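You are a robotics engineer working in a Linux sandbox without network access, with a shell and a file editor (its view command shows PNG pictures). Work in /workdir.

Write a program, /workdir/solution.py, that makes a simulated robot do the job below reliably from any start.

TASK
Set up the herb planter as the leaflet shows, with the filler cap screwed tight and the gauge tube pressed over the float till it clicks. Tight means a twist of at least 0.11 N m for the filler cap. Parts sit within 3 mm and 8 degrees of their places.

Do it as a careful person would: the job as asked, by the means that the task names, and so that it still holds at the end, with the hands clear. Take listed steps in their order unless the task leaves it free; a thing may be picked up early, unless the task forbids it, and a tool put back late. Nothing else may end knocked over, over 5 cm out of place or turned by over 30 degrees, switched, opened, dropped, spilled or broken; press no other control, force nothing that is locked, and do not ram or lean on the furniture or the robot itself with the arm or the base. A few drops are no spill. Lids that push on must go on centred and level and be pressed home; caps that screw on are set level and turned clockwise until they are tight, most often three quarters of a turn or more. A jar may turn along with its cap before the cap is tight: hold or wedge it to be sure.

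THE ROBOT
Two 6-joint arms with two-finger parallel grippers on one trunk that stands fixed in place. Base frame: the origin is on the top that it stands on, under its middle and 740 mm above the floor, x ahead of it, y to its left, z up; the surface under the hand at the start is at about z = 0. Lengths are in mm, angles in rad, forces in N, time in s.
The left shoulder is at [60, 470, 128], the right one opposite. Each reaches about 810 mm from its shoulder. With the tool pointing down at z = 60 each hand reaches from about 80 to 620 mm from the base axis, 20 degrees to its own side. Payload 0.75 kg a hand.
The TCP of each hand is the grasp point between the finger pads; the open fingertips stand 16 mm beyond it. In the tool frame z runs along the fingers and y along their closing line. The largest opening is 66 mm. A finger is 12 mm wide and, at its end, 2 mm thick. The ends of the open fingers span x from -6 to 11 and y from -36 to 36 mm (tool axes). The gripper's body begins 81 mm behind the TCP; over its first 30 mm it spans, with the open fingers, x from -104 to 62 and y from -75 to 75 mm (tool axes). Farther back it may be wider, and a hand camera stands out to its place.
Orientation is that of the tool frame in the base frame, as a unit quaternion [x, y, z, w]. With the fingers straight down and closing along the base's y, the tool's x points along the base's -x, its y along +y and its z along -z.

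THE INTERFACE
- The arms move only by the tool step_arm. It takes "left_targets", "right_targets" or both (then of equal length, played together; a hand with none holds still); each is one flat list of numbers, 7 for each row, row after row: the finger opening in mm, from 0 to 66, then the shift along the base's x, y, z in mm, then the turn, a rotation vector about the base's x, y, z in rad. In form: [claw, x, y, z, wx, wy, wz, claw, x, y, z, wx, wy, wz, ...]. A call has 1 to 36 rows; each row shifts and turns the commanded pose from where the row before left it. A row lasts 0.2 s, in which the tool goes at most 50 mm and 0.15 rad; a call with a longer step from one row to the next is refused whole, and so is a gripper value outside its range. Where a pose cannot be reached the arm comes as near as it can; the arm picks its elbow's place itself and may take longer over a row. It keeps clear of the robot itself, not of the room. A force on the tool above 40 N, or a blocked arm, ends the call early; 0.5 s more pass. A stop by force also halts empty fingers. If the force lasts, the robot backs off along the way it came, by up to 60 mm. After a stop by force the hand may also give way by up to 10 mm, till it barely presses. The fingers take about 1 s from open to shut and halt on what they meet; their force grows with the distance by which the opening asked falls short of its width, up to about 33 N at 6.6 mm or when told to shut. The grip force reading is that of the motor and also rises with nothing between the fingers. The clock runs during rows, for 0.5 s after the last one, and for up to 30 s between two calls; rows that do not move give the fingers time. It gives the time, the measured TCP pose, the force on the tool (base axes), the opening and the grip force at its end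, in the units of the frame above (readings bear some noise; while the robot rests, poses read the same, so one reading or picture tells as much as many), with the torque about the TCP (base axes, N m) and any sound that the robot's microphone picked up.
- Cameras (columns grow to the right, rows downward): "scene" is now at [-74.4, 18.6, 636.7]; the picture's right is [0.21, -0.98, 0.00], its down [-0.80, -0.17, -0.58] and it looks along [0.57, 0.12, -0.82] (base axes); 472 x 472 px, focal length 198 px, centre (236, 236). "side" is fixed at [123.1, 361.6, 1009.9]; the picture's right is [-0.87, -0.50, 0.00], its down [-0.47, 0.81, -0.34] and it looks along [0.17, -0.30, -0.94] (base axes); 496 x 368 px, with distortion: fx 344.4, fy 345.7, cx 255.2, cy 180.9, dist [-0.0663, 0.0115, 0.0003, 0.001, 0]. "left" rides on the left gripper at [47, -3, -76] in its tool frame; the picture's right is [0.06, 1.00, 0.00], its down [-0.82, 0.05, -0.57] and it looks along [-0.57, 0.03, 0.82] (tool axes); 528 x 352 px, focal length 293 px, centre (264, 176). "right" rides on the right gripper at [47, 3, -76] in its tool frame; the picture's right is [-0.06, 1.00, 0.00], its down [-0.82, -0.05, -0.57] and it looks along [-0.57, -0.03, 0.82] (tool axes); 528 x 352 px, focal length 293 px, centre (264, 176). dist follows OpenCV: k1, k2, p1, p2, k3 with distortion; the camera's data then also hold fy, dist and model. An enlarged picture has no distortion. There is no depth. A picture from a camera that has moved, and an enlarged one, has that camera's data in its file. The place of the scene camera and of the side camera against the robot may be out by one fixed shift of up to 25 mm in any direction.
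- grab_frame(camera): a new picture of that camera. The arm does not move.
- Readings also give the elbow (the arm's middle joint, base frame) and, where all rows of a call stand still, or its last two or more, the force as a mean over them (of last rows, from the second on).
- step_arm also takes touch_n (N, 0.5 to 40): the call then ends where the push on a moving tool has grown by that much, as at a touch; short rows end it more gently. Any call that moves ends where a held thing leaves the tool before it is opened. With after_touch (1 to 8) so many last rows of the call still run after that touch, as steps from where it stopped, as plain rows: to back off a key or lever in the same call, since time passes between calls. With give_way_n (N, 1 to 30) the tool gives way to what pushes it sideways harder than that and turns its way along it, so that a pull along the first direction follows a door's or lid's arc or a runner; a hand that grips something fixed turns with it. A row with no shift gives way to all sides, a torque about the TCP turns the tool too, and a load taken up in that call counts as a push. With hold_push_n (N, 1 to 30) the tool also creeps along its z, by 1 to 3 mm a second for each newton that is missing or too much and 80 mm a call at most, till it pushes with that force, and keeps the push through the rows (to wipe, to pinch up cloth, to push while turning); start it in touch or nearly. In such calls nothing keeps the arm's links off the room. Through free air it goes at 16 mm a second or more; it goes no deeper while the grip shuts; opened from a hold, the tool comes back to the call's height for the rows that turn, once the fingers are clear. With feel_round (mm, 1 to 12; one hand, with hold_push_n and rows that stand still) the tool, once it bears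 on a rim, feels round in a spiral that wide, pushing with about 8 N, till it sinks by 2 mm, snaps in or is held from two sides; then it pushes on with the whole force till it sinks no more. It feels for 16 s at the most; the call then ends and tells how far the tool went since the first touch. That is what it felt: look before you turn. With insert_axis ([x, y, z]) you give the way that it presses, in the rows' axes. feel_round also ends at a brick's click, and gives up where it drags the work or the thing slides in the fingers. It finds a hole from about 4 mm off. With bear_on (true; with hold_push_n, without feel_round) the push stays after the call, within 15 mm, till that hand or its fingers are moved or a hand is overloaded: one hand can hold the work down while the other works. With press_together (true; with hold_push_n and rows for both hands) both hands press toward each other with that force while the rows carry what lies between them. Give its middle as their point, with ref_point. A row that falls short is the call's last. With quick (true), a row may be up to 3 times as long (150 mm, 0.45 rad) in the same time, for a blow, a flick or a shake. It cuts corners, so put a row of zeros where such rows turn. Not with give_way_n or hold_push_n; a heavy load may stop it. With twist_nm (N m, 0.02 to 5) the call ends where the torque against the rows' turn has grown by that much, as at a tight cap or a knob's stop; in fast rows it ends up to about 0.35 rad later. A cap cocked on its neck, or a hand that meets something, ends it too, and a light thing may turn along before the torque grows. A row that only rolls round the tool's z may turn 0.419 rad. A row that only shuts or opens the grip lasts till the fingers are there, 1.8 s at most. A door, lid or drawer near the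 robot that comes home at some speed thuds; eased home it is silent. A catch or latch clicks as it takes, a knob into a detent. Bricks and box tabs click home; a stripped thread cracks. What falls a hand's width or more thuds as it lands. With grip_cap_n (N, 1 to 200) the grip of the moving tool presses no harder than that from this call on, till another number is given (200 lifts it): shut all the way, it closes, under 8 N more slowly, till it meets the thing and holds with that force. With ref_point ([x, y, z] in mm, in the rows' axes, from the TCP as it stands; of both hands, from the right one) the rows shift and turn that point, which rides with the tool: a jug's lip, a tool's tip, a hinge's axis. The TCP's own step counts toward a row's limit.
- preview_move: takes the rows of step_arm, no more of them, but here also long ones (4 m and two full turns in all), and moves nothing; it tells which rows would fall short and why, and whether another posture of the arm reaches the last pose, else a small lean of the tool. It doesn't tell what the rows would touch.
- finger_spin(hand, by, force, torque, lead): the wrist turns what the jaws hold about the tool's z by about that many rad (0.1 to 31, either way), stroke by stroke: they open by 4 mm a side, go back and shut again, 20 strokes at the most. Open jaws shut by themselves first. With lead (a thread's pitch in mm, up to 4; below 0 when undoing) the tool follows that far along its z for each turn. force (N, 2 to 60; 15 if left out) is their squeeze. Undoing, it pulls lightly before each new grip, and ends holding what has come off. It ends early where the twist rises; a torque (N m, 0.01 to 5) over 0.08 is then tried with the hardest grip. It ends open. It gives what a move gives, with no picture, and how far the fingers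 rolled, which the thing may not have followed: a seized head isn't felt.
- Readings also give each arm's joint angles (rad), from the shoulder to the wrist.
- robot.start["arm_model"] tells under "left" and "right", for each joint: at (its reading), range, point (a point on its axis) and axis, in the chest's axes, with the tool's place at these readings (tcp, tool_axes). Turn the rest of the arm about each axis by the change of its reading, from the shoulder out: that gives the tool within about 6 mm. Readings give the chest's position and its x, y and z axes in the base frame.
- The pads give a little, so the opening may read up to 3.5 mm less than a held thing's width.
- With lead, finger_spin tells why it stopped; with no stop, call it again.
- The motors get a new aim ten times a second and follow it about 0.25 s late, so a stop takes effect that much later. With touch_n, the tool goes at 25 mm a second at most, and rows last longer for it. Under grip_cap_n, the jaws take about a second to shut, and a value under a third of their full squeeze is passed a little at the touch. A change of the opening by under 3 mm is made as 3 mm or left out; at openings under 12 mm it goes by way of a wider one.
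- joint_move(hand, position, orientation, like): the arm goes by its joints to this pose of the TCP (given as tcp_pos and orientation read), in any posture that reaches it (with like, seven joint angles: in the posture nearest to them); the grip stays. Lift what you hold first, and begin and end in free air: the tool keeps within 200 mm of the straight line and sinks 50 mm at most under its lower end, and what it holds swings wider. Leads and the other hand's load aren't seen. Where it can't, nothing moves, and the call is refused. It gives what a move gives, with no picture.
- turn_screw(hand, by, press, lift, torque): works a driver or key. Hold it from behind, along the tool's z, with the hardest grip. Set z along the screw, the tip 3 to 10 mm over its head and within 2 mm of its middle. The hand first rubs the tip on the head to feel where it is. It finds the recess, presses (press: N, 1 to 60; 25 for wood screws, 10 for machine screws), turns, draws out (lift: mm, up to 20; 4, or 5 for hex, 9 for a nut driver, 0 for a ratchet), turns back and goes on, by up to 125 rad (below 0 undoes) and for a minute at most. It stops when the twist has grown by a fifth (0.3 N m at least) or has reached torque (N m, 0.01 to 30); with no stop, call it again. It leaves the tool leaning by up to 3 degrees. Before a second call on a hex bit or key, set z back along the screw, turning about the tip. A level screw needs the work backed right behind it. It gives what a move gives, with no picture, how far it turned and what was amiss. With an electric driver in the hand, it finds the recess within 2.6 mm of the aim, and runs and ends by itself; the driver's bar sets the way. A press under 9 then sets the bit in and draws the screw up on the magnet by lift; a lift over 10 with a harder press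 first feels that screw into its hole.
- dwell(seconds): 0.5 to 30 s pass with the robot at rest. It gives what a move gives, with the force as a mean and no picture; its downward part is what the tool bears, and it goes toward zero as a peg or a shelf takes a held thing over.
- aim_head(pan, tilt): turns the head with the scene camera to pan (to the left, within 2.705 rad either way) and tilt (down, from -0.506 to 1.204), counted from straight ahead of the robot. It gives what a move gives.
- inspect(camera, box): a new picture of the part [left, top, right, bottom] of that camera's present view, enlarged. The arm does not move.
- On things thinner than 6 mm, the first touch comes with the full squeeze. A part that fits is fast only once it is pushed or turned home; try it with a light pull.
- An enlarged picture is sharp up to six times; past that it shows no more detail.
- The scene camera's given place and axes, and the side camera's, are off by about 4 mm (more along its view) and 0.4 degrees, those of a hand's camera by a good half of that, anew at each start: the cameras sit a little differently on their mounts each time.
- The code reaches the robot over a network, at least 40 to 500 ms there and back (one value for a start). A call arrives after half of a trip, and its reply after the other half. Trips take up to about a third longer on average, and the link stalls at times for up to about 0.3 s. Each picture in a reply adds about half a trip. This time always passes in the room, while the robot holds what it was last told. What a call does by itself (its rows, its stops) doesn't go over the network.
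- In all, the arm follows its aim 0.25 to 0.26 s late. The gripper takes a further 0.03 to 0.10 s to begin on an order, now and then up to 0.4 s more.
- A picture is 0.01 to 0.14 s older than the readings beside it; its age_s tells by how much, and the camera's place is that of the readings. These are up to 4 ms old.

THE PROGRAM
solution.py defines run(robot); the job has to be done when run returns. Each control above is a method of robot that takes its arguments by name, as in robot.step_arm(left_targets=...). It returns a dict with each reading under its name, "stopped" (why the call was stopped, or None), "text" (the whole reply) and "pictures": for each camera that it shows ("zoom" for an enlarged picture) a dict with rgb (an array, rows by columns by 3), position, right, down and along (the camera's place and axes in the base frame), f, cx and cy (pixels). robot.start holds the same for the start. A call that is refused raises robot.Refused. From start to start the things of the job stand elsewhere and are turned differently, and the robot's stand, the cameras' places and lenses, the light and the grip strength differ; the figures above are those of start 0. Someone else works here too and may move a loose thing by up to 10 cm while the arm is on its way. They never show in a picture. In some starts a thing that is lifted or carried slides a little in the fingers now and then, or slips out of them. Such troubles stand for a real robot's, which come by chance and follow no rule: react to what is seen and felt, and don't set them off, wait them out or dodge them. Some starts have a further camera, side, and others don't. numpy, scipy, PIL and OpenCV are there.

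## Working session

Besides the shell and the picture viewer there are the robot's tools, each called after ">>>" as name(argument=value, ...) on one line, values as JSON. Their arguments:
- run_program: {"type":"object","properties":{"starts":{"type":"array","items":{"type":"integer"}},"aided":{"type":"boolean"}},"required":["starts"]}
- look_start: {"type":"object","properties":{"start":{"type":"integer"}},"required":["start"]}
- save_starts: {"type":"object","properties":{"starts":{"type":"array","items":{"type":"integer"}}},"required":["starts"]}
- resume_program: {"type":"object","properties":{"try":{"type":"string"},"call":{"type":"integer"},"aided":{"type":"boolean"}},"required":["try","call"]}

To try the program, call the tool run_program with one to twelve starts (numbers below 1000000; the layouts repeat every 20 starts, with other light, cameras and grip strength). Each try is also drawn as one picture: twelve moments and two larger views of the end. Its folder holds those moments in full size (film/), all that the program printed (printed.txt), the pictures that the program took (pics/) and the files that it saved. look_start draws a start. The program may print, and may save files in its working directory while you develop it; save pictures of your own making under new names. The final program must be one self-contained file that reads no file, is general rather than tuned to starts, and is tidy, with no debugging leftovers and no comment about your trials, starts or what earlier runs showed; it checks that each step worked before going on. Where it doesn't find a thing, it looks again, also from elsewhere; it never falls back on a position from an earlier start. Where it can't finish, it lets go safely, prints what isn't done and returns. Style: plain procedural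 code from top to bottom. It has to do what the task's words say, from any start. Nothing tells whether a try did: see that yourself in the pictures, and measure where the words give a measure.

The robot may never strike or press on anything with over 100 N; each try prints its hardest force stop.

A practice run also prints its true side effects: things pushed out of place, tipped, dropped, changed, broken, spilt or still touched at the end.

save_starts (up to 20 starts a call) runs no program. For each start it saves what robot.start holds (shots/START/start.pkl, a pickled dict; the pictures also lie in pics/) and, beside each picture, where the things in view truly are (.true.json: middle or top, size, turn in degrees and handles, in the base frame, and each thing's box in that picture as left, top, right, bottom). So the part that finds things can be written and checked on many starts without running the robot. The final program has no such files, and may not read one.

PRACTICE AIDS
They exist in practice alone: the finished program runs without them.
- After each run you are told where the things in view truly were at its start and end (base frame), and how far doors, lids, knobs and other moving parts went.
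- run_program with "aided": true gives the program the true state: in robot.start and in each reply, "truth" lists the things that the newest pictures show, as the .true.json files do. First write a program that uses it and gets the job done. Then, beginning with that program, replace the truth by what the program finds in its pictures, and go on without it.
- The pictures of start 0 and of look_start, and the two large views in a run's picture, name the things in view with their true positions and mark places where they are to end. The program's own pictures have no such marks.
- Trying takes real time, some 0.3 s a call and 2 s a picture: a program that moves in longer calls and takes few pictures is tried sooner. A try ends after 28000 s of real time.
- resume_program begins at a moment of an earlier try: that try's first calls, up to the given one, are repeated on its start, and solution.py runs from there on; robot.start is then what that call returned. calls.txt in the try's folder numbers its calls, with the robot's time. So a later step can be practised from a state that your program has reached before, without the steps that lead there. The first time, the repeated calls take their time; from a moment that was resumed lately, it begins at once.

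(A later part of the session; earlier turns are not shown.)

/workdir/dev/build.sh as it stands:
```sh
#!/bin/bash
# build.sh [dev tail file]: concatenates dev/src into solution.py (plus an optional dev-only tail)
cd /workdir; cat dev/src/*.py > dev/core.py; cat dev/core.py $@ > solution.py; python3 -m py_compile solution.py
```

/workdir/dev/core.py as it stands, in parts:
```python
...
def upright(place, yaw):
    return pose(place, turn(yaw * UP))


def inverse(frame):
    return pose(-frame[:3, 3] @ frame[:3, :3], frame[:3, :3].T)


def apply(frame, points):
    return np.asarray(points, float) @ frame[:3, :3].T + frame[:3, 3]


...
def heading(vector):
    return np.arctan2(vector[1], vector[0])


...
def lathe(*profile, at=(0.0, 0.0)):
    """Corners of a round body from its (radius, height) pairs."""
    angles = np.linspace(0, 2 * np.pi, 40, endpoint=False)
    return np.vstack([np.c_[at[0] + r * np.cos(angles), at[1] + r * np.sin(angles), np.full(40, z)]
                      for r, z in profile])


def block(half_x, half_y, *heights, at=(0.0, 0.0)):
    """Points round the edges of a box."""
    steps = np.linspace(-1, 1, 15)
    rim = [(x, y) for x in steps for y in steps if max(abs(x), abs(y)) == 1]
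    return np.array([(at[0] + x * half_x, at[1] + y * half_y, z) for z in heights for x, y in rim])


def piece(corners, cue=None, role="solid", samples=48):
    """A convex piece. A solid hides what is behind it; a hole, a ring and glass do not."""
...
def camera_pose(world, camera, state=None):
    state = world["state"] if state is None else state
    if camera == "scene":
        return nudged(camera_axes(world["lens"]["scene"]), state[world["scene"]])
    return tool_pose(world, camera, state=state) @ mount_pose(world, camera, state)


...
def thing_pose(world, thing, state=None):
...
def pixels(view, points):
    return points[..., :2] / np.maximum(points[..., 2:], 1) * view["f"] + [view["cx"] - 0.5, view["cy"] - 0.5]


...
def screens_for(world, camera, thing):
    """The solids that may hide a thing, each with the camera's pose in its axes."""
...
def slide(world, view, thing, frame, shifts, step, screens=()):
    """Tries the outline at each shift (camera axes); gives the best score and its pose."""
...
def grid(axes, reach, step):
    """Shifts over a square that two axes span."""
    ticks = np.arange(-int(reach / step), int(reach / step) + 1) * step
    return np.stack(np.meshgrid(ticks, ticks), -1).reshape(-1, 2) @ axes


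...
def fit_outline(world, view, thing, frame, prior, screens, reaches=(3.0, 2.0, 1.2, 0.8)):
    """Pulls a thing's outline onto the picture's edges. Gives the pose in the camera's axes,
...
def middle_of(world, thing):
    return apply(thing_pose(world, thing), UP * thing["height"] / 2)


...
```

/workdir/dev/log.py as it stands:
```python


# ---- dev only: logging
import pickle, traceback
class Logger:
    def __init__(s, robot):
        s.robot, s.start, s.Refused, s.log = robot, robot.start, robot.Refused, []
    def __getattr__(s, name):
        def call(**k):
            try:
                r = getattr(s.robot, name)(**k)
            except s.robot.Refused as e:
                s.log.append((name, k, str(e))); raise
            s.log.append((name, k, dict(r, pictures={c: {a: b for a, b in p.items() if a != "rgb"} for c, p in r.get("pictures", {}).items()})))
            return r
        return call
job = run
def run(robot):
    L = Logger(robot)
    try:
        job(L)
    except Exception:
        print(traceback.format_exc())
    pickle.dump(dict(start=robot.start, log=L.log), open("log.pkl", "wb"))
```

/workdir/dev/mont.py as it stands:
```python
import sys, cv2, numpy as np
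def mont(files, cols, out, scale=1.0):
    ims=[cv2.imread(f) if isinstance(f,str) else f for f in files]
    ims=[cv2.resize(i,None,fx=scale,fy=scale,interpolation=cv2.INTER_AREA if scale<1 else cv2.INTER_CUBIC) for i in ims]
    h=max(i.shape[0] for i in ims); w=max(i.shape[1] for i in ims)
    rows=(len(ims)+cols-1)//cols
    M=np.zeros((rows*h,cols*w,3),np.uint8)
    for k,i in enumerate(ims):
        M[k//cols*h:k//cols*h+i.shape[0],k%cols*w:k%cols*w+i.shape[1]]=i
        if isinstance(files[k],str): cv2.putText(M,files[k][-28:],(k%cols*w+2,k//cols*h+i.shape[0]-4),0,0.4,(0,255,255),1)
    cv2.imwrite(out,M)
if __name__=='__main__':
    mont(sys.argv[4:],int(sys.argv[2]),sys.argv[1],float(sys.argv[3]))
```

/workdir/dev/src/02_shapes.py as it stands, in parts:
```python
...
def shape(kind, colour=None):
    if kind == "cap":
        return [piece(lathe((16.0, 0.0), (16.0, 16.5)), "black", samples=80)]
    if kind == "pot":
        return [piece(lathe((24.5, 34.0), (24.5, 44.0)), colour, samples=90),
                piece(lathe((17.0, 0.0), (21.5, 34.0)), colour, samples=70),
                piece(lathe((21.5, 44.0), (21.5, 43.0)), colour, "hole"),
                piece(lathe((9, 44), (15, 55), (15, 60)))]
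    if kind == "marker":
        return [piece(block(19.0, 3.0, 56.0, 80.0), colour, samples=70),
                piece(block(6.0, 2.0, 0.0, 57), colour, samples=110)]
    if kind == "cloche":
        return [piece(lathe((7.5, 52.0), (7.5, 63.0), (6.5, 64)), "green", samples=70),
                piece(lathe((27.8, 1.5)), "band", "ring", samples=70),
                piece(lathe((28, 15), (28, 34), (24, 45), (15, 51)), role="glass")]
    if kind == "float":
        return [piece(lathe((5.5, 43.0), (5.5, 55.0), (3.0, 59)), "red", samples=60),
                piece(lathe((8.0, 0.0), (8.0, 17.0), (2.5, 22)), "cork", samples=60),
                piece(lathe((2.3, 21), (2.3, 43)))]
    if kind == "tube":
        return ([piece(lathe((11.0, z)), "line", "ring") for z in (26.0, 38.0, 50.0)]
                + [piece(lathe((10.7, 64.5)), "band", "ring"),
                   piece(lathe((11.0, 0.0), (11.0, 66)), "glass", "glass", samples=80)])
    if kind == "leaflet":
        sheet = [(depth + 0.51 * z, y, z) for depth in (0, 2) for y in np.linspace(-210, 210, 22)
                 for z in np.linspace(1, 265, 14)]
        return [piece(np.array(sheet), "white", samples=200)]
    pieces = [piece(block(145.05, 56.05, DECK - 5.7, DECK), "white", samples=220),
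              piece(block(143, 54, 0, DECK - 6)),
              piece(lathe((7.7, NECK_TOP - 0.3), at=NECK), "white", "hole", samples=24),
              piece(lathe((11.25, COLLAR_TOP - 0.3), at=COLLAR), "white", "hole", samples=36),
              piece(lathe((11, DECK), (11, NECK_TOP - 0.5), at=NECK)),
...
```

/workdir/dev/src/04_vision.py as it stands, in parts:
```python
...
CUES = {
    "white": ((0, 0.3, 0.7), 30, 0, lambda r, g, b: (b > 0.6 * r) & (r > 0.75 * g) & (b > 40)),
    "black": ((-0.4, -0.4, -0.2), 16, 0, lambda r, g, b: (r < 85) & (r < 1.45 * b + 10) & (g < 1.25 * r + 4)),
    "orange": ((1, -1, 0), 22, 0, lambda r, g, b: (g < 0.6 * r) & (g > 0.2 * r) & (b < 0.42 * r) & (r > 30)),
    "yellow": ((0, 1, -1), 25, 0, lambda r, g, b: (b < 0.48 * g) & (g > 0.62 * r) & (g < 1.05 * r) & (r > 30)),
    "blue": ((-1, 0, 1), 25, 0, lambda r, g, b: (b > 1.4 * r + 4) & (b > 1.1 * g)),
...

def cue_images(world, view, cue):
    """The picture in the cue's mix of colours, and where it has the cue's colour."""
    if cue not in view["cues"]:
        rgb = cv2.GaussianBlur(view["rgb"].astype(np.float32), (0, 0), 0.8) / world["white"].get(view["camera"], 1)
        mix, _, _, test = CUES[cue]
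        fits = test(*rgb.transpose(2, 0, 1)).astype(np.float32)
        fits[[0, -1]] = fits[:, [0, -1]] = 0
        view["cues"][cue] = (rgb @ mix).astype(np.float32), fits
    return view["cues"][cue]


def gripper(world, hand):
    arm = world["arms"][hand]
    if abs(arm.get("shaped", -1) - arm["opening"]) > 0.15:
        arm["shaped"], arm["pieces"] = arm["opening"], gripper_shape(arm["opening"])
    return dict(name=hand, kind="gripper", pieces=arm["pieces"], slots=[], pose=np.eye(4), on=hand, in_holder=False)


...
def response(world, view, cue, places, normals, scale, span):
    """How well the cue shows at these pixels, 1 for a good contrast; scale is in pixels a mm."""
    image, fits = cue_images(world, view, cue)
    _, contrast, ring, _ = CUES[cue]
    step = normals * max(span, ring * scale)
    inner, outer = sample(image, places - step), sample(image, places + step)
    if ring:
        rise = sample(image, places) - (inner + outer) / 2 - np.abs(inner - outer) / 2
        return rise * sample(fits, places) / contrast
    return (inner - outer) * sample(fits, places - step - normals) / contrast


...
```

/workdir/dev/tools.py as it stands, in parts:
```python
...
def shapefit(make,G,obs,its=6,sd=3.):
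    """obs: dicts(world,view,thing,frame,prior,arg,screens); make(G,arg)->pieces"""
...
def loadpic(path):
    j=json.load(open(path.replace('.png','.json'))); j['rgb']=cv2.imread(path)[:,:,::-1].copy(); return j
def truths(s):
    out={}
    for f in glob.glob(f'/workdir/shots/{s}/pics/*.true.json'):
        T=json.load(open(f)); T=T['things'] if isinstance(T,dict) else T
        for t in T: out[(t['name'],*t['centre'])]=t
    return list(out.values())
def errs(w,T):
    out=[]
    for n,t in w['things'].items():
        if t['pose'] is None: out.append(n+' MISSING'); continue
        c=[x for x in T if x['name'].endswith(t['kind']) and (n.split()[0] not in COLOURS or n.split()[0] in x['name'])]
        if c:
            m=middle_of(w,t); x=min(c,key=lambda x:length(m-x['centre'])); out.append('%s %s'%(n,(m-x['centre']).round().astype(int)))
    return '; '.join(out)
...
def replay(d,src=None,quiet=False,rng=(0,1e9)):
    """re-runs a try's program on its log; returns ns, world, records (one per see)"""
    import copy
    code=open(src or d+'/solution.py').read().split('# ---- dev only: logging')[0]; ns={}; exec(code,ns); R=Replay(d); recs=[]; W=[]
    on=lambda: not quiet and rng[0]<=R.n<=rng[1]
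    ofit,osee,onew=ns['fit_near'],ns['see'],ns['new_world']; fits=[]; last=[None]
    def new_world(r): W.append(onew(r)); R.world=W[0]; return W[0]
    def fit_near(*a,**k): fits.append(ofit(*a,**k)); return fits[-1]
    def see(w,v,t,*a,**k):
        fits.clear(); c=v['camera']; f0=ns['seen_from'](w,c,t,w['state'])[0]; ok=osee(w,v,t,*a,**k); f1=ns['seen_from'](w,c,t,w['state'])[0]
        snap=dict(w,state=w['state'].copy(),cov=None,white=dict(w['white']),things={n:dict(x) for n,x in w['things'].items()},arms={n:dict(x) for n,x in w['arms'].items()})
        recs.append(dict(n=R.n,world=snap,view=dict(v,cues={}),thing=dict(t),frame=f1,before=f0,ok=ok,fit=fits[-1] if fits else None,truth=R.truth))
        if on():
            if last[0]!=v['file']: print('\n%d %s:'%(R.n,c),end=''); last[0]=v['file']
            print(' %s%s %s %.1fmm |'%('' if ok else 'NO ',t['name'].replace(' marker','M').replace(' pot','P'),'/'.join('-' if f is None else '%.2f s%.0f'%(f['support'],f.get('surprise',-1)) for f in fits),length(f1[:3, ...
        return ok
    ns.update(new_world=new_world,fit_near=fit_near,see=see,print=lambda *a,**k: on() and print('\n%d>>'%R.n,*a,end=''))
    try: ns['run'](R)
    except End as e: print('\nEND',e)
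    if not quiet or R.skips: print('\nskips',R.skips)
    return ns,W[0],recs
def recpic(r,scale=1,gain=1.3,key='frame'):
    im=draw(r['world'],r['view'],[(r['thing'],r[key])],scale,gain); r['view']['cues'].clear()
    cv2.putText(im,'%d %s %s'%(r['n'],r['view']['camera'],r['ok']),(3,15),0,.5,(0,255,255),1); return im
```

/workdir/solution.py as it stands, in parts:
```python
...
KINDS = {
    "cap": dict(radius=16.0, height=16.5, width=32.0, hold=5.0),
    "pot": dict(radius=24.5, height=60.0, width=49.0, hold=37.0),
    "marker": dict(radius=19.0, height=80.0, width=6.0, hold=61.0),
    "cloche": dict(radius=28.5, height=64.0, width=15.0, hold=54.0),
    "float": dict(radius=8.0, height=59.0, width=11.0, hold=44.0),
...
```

View /tmp/m.png

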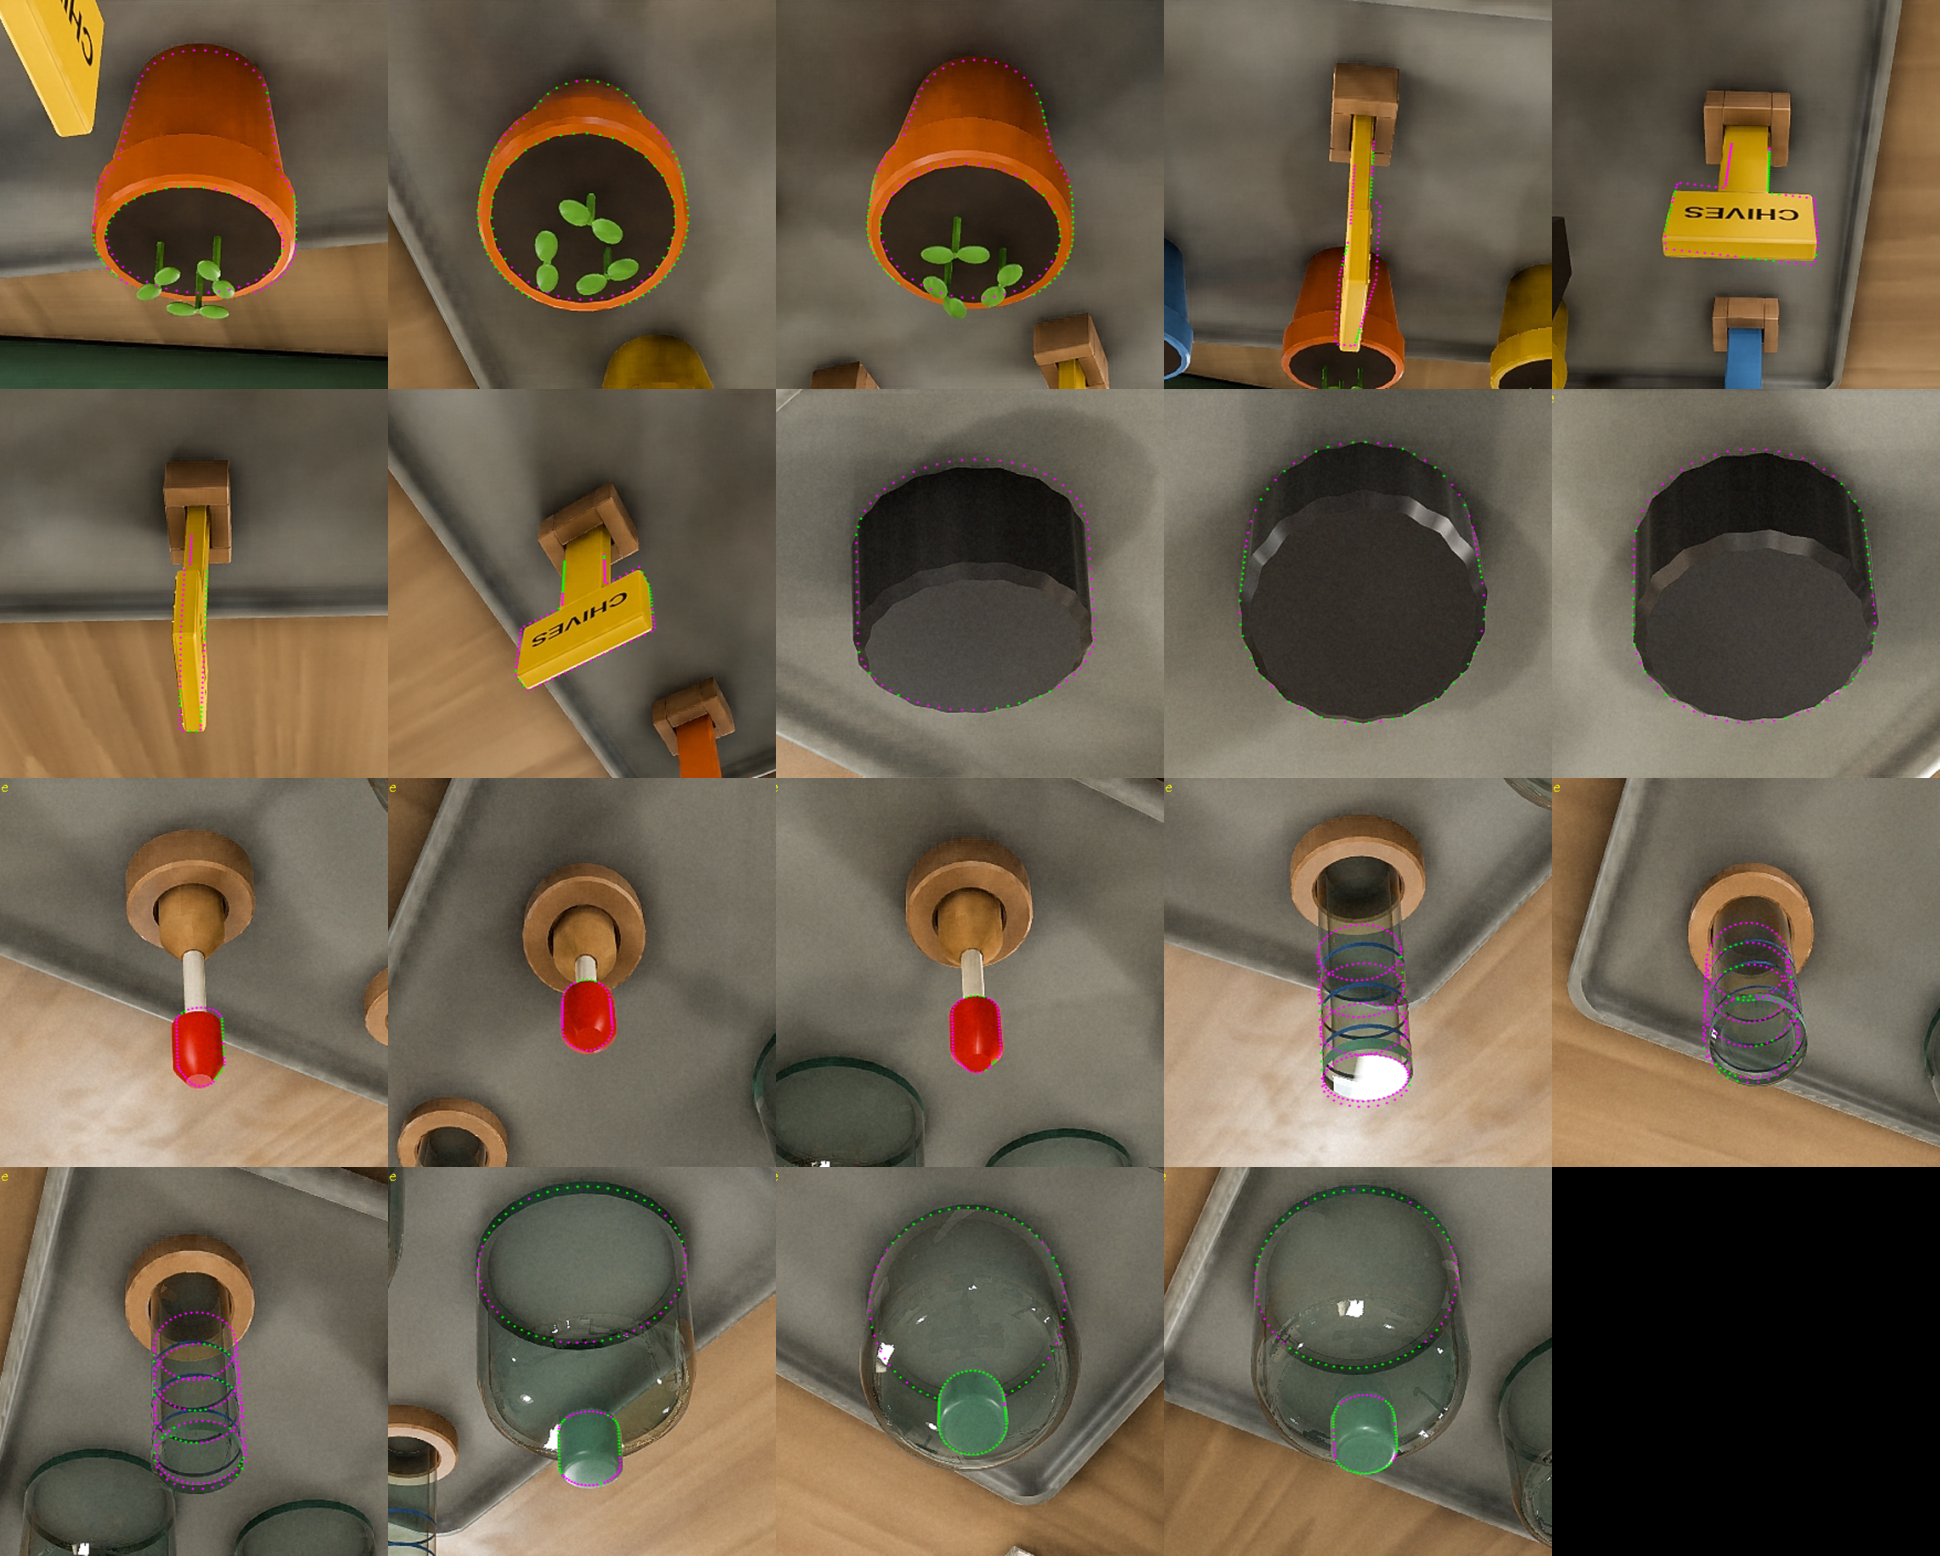

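```bash
cd /workdir && cat > dev/shapes.py <<'E'
from tools import *
allr=pickle.load(open('/tmp/recs.pkl','rb'))
M=dict(
cap=(lambda g,c:[piece(lathe((g['r0'],g['z0']),(g['r0'],g['z1']),(g['r2'],g['z2'])),'black',samples=120)],dict(r0=15.8,z0=0,z1=14.5,r2=14.5,z2=16)),
pot=(lambda g,c:[piece(lathe((g['r2'],g['z2']),(g['r3'],g['z3']),(g['r3']-.8,g['z3']+1)),c,samples=90),piece(lathe((g['r0'],g['z0']),(g['r1'],g['z2'])),c,samples=90),piece(lathe((g['ri'],g['zi']),(g['rs'],g['zs'])),c,'hole')],dict(r0=17.5,z0=0,r1=21.5,r2=24.5,z2=34,r3=24.5,z3=43,ri=22,zi=44,rs=22,zs=43)),
marker=(lambda g,c:[piece(block(g['hx'],g['hy'],g['z1'],g['z2']),c,samples=70),piece(block(g['sx'],g['sy'],0,g['z1']+1),c,samples=110)],dict(hx=19,hy=2.5,z1=60,z2=80,sx=6.5,sy=2.5)),
cloche=(lambda g,c:[piece(lathe((g['r0'],g['z0']),(g['r1'],g['z1']),(g['r1']-1,g['z1']+1)),'green',samples=70),piece(lathe((g['rb'],g['zb'])),'band','ring',samples=70)],dict(r0=7.5,z0=52,r1=7.5,z1=63,rb=27.8,zb=1.5)),
float=(lambda g,c:[piece(lathe((g['r0'],g['z0']),(g['r1'],g['z1']),(g['r2'],g['z2'])),'red',samples=80),piece(lathe((2.5,20),(2.5,43)))],dict(r0=6,z0=44,r1=6,z1=55,r2=3,z2=59)),
tube=(lambda g,c:[piece(lathe((g['r'],g[z])),'line','ring') for z in('z0','z1','z2')]+[piece(lathe((g['rb'],g['zb'])),'band','ring'),piece(lathe((g['rg'],0),(g['rg'],g['zg'])),'glass','glass',samples=80)],dict(r=10.5,z0=30,z1=42,z2=54,rb=10.5,zb=61,rg=10.5,zg=66)),
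)
ims=[]
for kind in sys.argv[1:]:
    make,G=M[kind]; obs=[]
    for r in allr:
        t=r['thing']; w=r['world']; c=r['view']['camera']
        if t['kind']!=kind or c=='scene' or r['view']['f']/r['frame'][2,3]<(1.2 if kind in('pot','marker') else 2): continue
        eye=camera_pose(w,c); P=thing_pose(w,t); F=inverse(eye)@upright([*middle_of(w,t)[:2],5],heading(P[:3,0])); ax=np.kron(np.eye(2),eye[:3,:3]); k=.02 if kind=='marker' else .004
        prior=ax.T@np.diag([.7,.7,.3,k,k,.05])**2@ax; col=t['name'].split()[0]; th=dict(t,pieces=make(G,col)); scr=screens_for(w,c,t)
        sc,F=slide(w,r['view'],th,F,grid(eye[:2,:3],4,.5),.5,scr); fit=fit_outline(w,r['view'],th,F,prior,scr)
        if fit and fit['count']>20: obs.append(dict(world=w,view=r['view'],thing=t,frame=fit['frame'],f0=F,prior=prior,arg=col,screens=scr,n=r['n'],ok=''))
    shapefit(make,G,obs,8,sd=1.5); shapefit(make,G,obs,8,sd=1.5)
    Z=[o for o in obs if 'zoom' in o['view']['file']]; print('   zoom support',np.round([o['sup'] for o in Z],2))
    ims+=[recpic(dict(o,thing=dict(o['thing'],pieces=make(G,o['arg']))),1.3)[:,115:-115] for o in Z[:10 if len(sys.argv)==2 else 3]]
    for o in obs: o['view']['cues'].clear()
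mont(ims,6 if len(sys.argv)>2 else 5,'/tmp/m.png',.7 if len(sys.argv)>2 else .85)
E
rm -f /tmp/m.png; time python3 dev/shapes.py cap pot marker cloche float tube
```

```text
9 support 0.77 r0=16.16(0.02) z0=-0.25(0.15) z1=14.72(0.13) r2=14.93(0.24) z2=16.06(0.29)
9 support 0.77 r0=16.15(0.01) z0=-0.05(0.07) z1=14.91(0.06) r2=14.89(0.24) z2=16.25(0.24)
   zoom support [0.97 0.72 0.82 0.7  0.67 0.77 0.73 0.68 0.9 ]
27 support 0.91 r0=17.23(0.04) z0=-2.02(0.22) r1=23.11(0.05) r2=24.74(0.03) z2=31.97(0.21) r3=24.82(0.03) z3=43.46(0.17) ri=21.44(0.03) zi=44.48(0.18) rs=21.37(0.03) zs=44.38(0.18)
27 support 0.91 r0=17.23(0.04) z0=-2.06(0.22) r1=23.12(0.05) r2=24.74(0.03) z2=31.94(0.21) r3=24.83(0.03) z3=43.42(0.17) ri=21.43(0.03) zi=44.44(0.19) rs=21.38(0.03) zs=44.35(0.18)
   zoom support [0.89 0.99 0.92 0.85 1.   0.92 0.86 0.99 0.93]
35 support 0.97 hx=18.48(0.04) hy=2.87(0.02) z1=57.86(0.21) z2=80.76(0.20) sx=6.72(0.02) sy=2.80(0.02)
35 support 0.97 hx=18.49(0.04) hy=2.87(0.02) z1=57.84(0.21) z2=80.73(0.20) sx=6.72(0.02) sy=2.80(0.02)
   zoom support [0.7  1.   0.94 0.98 0.81 0.98 1.   0.99 0.93 0.98 0.99 0.98]
9 support 0.64 r0=7.57(0.03) z0=51.22(0.26) r1=7.87(0.03) z1=63.10(0.24) rb=28.13(0.05) zb=1.69(0.30)
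9 support 0.64 r0=7.56(0.03) z0=51.18(0.26) r1=7.87(0.03) z1=63.09(0.24) rb=28.13(0.05) zb=1.67(0.30)
   zoom support [0.59 0.72 0.66 0.43 0.7  0.78 0.51 0.61 0.78]
9 support 0.9 r0=6.30(0.02) z0=44.20(0.25) r1=6.29(0.02) z1=54.83(0.25) r2=3.37(0.20) z2=59.48(0.35)
9 support 0.9 r0=6.30(0.02) z0=44.21(0.25) r1=6.29(0.02) z1=54.84(0.25) r2=3.36(0.20) z2=59.49(0.35)
   zoom support [0.72 0.91 1.   0.79 0.91 1.   0.81 0.95 1.  ]
9 support 0.41 r=11.41(0.02) z0=31.19(0.27) z1=43.60(0.25) z2=55.97(0.24) rb=11.16(0.03) zb=61.19(0.23) rg=11.15(0.02) zg=63.61(0.25)
9 support 0.43 r=11.44(0.02) z0=31.30(0.26) z1=43.69(0.25) z2=56.05(0.24) rb=11.19(0.03) zb=61.24(0.23) rg=11.25(0.02) zg=62.55(0.23)
   zoom support [0.51 0.55 0.16 0.47 0.44 0.19 0.4  0.48 0.7 ]
real	0m12.645s
user	0m12.651s
sys	0m0.182s
```

View /tmp/m.png

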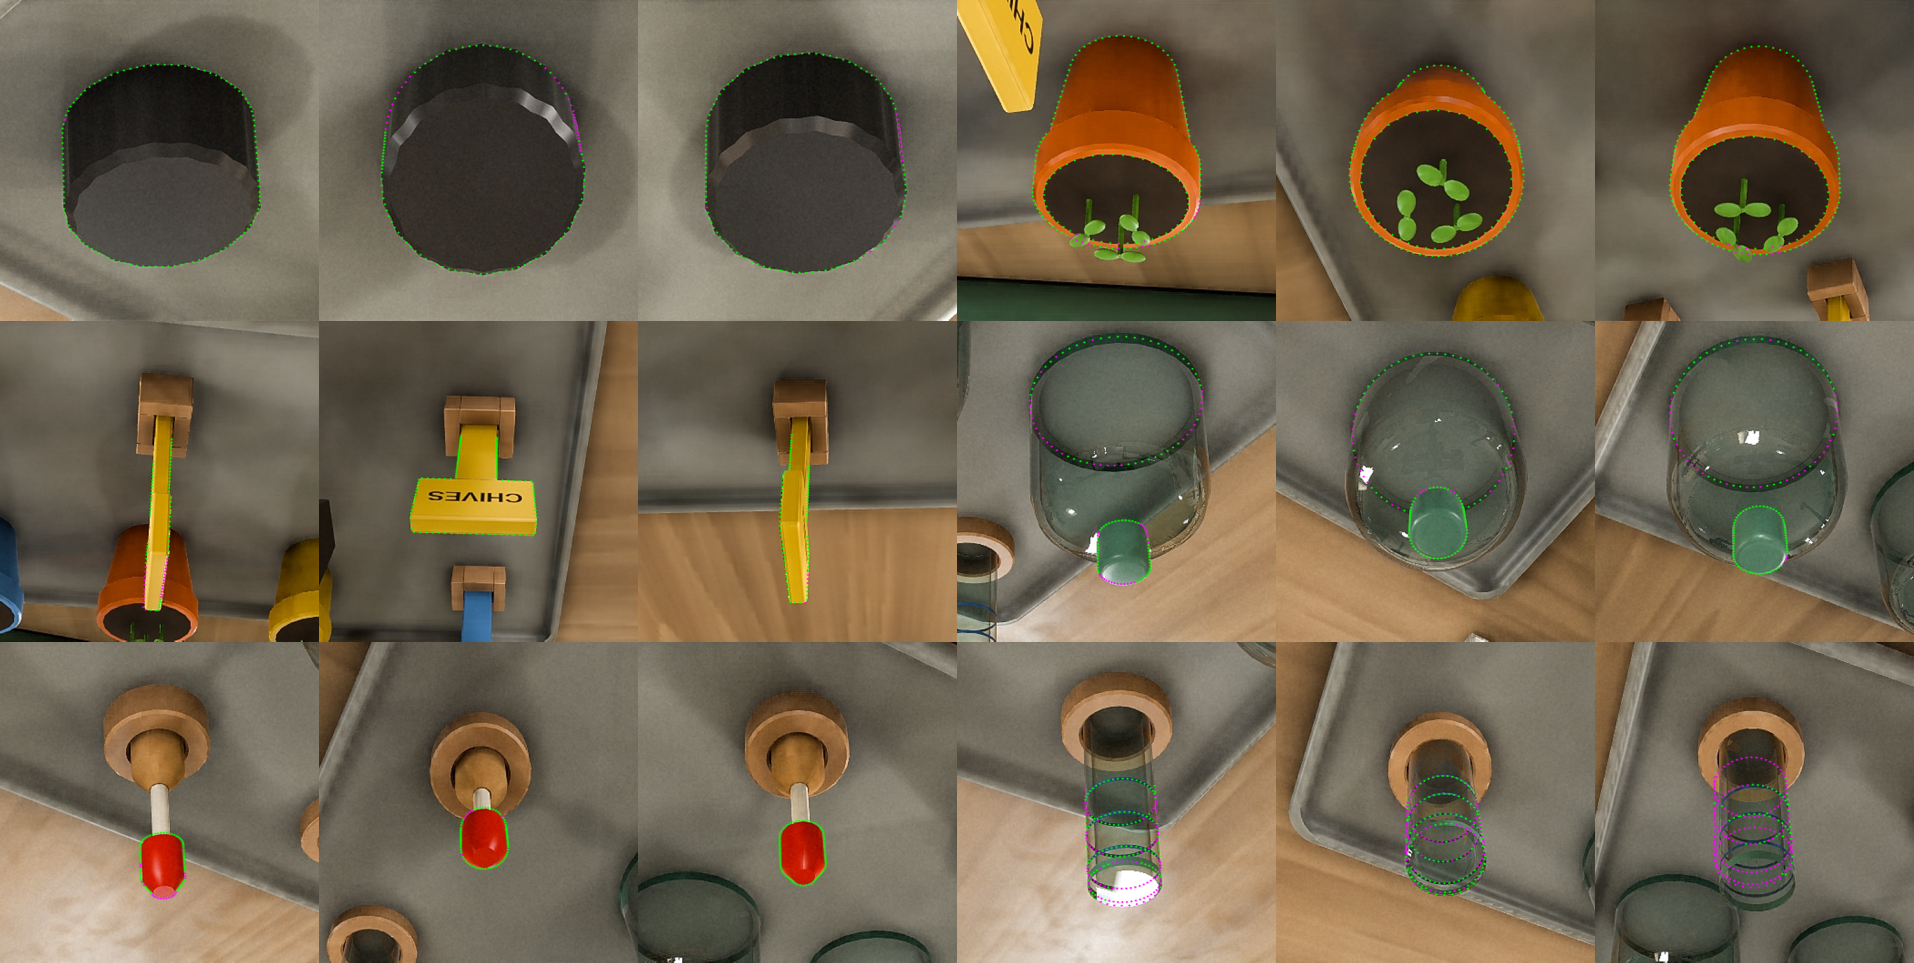

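```bash
cd /workdir && python3 - <<'E'
s=open('dev/src/02_shapes.py').read()
a=s.index('    if kind == "cap":'); b=s.index('    if kind == "leaflet":')
s=s[:a]+'''    if kind == "cap":
        return [piece(lathe((16.15, 0.0), (16.15, 14.9), (14.9, 16.25)), "black", samples=90)]
    if kind == "pot":
        return [piece(lathe((24.75, 33.8), (24.8, 45.2), (24.0, 46.2)), colour, samples=90),
                piece(lathe((17.2, -0.2), (23.1, 33.8)), colour, samples=80),
                piece(lathe((21.4, 46.2)), colour, "hole"),
                piece(lathe((9, 52), (15, 56), (15, 60)), role="glass")]
    if kind == "marker":
        return [piece(block(18.45, 2.85, 57.6, 80.4), colour, samples=70),
                piece(block(6.72, 2.8, 0.0, 58.6), colour, samples=110)]
    if kind == "cloche":
        return [piece(lathe((7.55, 52.0), (7.85, 63.5), (6.85, 64.5)), "green", samples=70),
                piece(lathe((28.1, 2.0)), "band", "ring", samples=70),
                piece(lathe((28, 15), (28, 34), (24, 45), (15, 51)), role="glass")]
    if kind == "float":
        return [piece(lathe((6.3, 44.2), (6.3, 54.8), (3.4, 59.3)), "red", samples=70),
                piece(lathe((8.0, 0.0), (8.0, 17.0), (2.5, 22)), "cork", samples=60),
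                piece(lathe((2.6, 21), (2.6, 44)))]
    if kind == "tube":
        return ([piece(lathe((11.4, z)), "line", "ring") for z in (32.3, 44.7, 57.0)]
                + [piece(lathe((11.2, 62.3)), "band", "ring"),
                   piece(lathe((11.2, 0.0), (11.2, 65)), "glass", "glass", samples=60)])
'''+s[b:]
open('dev/src/02_shapes.py','w').write(s)
s=open('dev/src/04_vision.py').read()
a=s.index('def cue_images'); b=s.index('def gripper(')
s=s[:a]+'''def cue_images(world, view, cue, blur):
    """The picture in the cue's mix of colours, and where it has the cue's colour."""
    if (cue, blur) not in view["cues"]:
        rgb = cv2.GaussianBlur(view["rgb"].astype(np.float32), (0, 0), 0.8) / world["white"].get(view["camera"], 1)
        mix, _, _, test = CUES[cue]
        fits = test(*rgb.transpose(2, 0, 1)).astype(np.float32)
        fits[[0, -1]] = fits[:, [0, -1]] = 0
        view["cues"][cue, blur] = cv2.GaussianBlur(rgb @ np.float32(mix), (0, 0), blur + 0.01), fits
    return view["cues"][cue, blur]


'''+s[b:]
s=s.replace('''    image, fits = cue_images(world, view, cue)
    _, contrast, ring, _ = CUES[cue]
''','''    _, contrast, ring, _ = CUES[cue]
    image, fits = cue_images(world, view, cue, int(ring * scale / 2) / 2)
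''')
open('dev/src/04_vision.py','w').write(s)
s=open('dev/shapes.py').read()
s=s.replace("r0=17.5,z0=0,r1=21.5,r2=24.5,z2=34,r3=24.5,z3=43,ri=22,zi=44,rs=22,zs=43","r0=17.2,z0=-.2,r1=23.1,r2=24.75,z2=33.8,r3=24.8,z3=45.2,ri=21.4,zi=46.2,rs=21.4,zs=46.1").replace("r=10.5,z0=30,z1=42,z2=54,rb=10.5,zb=61,rg=10.5,zg=66","r=11.4,z0=32.3,z1=44.7,z2=57,rb=11.2,zb=62.3,rg=11.2,zg=65")
open('dev/shapes.py','w').write(s)
s=open('dev/tools.py').read()
s=s.replace("(m-x['centre']).round().astype(int)","'%.0f,%.0f,%.1f'%(*(m-x['centre'])[:2],thing_pose(w,t)[2,3])")
open('dev/tools.py','w').write(s)
E
cat > dev/a.py <<'E'
from tools import *
allr=[]
for s in (2,13,19):
    ns,w,recs=replay(f'runs/009_start{s}','solution.py',quiet=True); print(errs(w,truths(s)))
    for r in recs: r['world']['robot']=None; r['start']=s
    allr+=recs
pickle.dump(allr,open('/tmp/recs.pkl','wb'))
for k in list(KINDS)+['gripper']:
    F=[r['fit'] for r in allr if r['thing']['kind']==k and r['fit']]
    if F: print(k,len(F),'support',np.percentile([f['support'] for f in F],[5,25,50,75]),'surprise',np.percentile([f['surprise'] for f in F if 'surprise' in f] or [0],[50,90,100]))
E
dev/build.sh dev/t1.py dev/log.py; export OMP_NUM_THREADS=1 OPENBLAS_NUM_THREADS=1; time python3 dev/a.py;  python3 dev/shapes.py cap pot marker cloche float; rm -f /tmp/m.png; python3 dev/shapes.py tube
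```

```text
skips 38
planter -1,2,0.0; leaflet -93,2,3.7; cap -2,0,5.2; float -1,1,4.8; tube -2,3,5.1; orange pot -1,3,4.7; orange marker -2,3,3.5; cloche 1 -1,1,4.8; blue pot -2,2,4.9; blue marker -1,3,3.6; cloche 2 -1,2,4.7; yellow pot -1,2,4.9; yellow marker -1,3,3.8; cloche 3 -1,1,4.9

skips 23
planter 0,3,0.1; cap 4,1,5.2; float 5,2,4.7; tube 4,4,4.9; orange pot -4,3,4.4; orange marker -6,3,3.0; cloche 1 4,5,4.7; blue pot -5,2,4.4; blue marker -4,5,3.6; cloche 2 3,2,4.9; yellow pot -3,4,4.2; yellow marker -5,4,3.8; cloche 3 MISSING

skips 26
planter 1,-1,0.0; leaflet MISSING; cap -1,-2,4.8; float -1,-2,4.3; tube -2,-1,5.0; orange pot 0,-1,4.3; orange marker -0,1,3.6; cloche 1 1,-1,4.1; blue pot -0,-1,4.7; blue marker 2,0,3.7; cloche 2 -0,-2,4.6; yellow pot 2,-0,4.6; yellow marker 0,1,4.0; cloche 3 -0,-1,4.5
cap 40 support [0.61 0.69 0.74 0.85] surprise [ 4.04 12.3  20.91]
pot 102 support [0.52 0.67 0.8  0.88] surprise [ 9.21 22.63 42.74]
marker 100 support [0.79 0.88 0.93 0.94] surprise [ 7.41 15.99 25.2 ]
cloche 120 support [0.35 0.55 0.65 0.73] surprise [10.08 22.89 30.48]
float 44 support [0.47 0.7  0.77 0.9 ] surprise [ 7.82 19.03 36.02]
tube 46 support [0.12 0.18 0.23 0.38] surprise [ 4.39 10.77 12.37]
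planter 68 support [0.54 0.68 0.84 0.92] surprise [ 7.92 21.79 28.9 ]
gripper 103 support [0.75 0.85 0.91 0.94] surprise [ 2.34  7.93 23.56]
9 support 0.77 r0=16.12(0.02) z0=-0.05(0.08) z1=14.94(0.06) r2=14.85(0.23) z2=16.27(0.23)
9 support 0.77 r0=16.12(0.02) z0=-0.04(0.12) z1=14.94(0.11) r2=14.90(0.05) z2=16.23(0.12)
   zoom support [0.96 0.67 0.77 0.72 0.72 0.77 0.75 0.72 0.91]
26 support 0.91 r0=17.19(0.04) z0=-0.05(0.23) r1=22.97(0.06) r2=24.63(0.03) z2=33.82(0.21) r3=24.71(0.03) z3=45.20(0.18) ri=21.32(0.03) zi=46.28(0.19) rs=21.28(0.03) zs=46.13(0.18)
26 support 0.91 r0=17.19(0.04) z0=-0.06(0.23) r1=22.97(0.06) r2=24.63(0.03) z2=33.80(0.21) r3=24.71(0.03) z3=45.19(0.18) ri=21.32(0.03) zi=46.27(0.19) rs=21.28(0.03) zs=46.12(0.18)
   zoom support [0.9  0.99 0.92 0.87 0.99 0.94 0.87 1.   0.94]
36 support 0.97 hx=18.65(0.04) hy=2.92(0.02) z1=57.70(0.21) z2=80.67(0.20) sx=6.78(0.02) sy=2.83(0.02)
36 support 0.96 hx=18.66(0.04) hy=2.92(0.02) z1=57.66(0.21) z2=80.63(0.20) sx=6.79(0.02) sy=2.83(0.02)
   zoom support [0.69 1.   0.95 0.98 0.8  0.99 1.   0.98 0.89 1.   1.   0.97]
7 support 0.66 r0=7.37(0.05) z0=50.85(0.26) r1=7.87(0.04) z1=63.21(0.25) rb=28.09(0.05) zb=1.77(0.30)
7 support 0.65 r0=7.38(0.05) z0=50.82(0.26) r1=7.87(0.04) z1=63.16(0.25) rb=28.11(0.05) zb=1.74(0.30)
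   zoom support [0.64 0.72 0.44 0.61 0.76 0.64 0.78]
9 support 0.89 r0=6.31(0.02) z0=44.18(0.25) r1=6.31(0.02) z1=54.81(0.24) r2=3.33(0.04) z2=59.57(0.23)
9 support 0.89 r0=6.31(0.02) z0=44.19(0.25) r1=6.32(0.03) z1=54.80(0.24) r2=3.31(0.05) z2=59.60(0.24)
   zoom support [0.72 0.9  0.98 0.78 0.92 1.   0.8  0.92 1.  ]
9 support 0.49 r=11.36(0.02) z0=32.67(0.26) z1=44.97(0.25) z2=57.20(0.24) rb=11.27(0.03) zb=62.33(0.23) rg=11.20(0.02) zg=63.81(0.23)
9 support 0.48 r=11.36(0.02) z0=32.66(0.26) z1=44.97(0.25) z2=57.19(0.24) rb=11.28(0.03) zb=62.33(0.23) rg=11.20(0.02) zg=63.80(0.23)
   zoom support [0.49 0.49 0.64 0.47 0.12 0.66 0.39 0.44 0.66]
real	1m15.402s
user	1m16.184s
sys	0m2.048s
```

View /tmp/m.png

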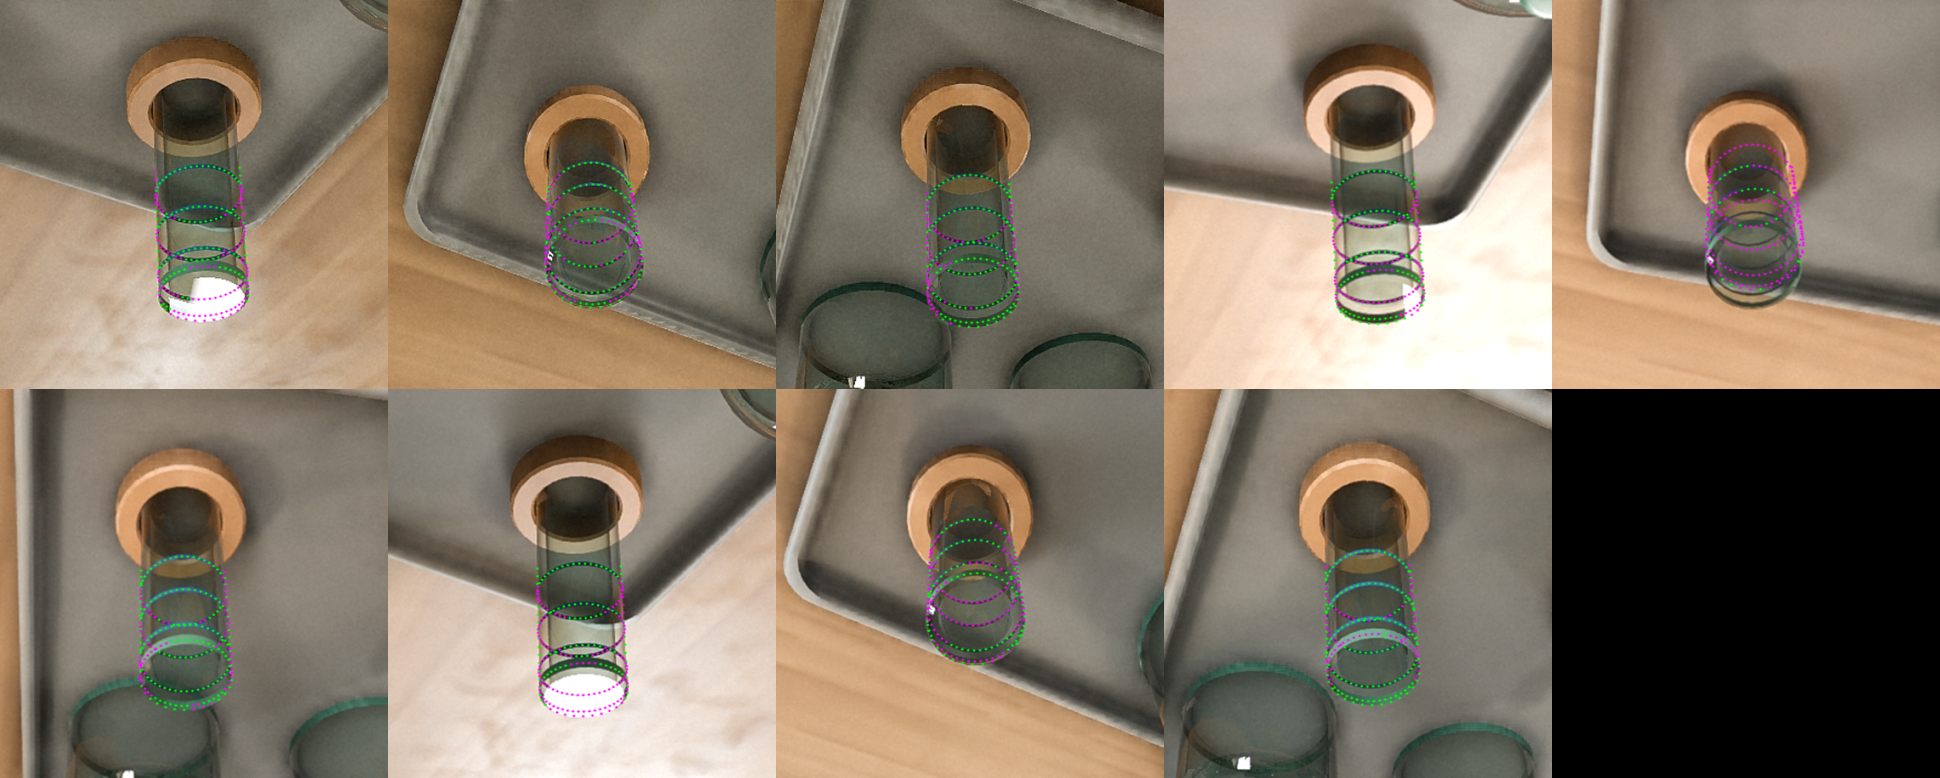

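```bash
cd /workdir && cat > dev/a.py <<'E'
from tools import *
allr=pickle.load(open('/tmp/recs.pkl','rb'))
Z=[r for r in allr if 'zoom' in r['view']['file'] and r['thing']['kind']=='tube']
ims=[cv2.resize(r['view']['rgb'][50:310,174:354,::-1],None,fx=2,fy=2,interpolation=cv2.INTER_CUBIC) for r in [Z[k] for k in (0,3,4,5,7)]]
for s in (2,13,19):
    w=[r for r in Z if r['start']==s][0]['world']
    for k in (6,7):
        v=loadpic(f'runs/009_start{s}/pics/00{k}_zoom.png') if glob.glob(f'runs/009_start{s}/pics/00{k}_zoom.png') else None
        if v is None: continue
        u=pixels(v,apply(inverse(camera_pose(w,'scene')),middle_of(w,w['things']['tube']))).astype(int)
        if 36<u[0]<436 and 52<u[1]<420: ims.append(cv2.resize(v['rgb'][u[1]-52:u[1]+52,u[0]-36:u[0]+36,::-1],None,fx=5,fy=5,interpolation=cv2.INTER_CUBIC))
mont([(255*(i/255.)**.7).astype('u1') for i in ims[:10]],5,'/tmp/m.png')
E
rm -f /tmp/m.png; python3 dev/a.py; ls runs/009_start19/pics | head -30 | grep png | tr '\n' ' '
```

```text
000_left.png 000_right.png 000_scene.png 000_side.png 004_zoom.png 005_zoom.png 006_zoom.png 007_zoom.png 008_zoom.png 009_zoom.png 011_zoom.png 012_scene.png 013_left.png 015_left.png 018_left.png 
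```

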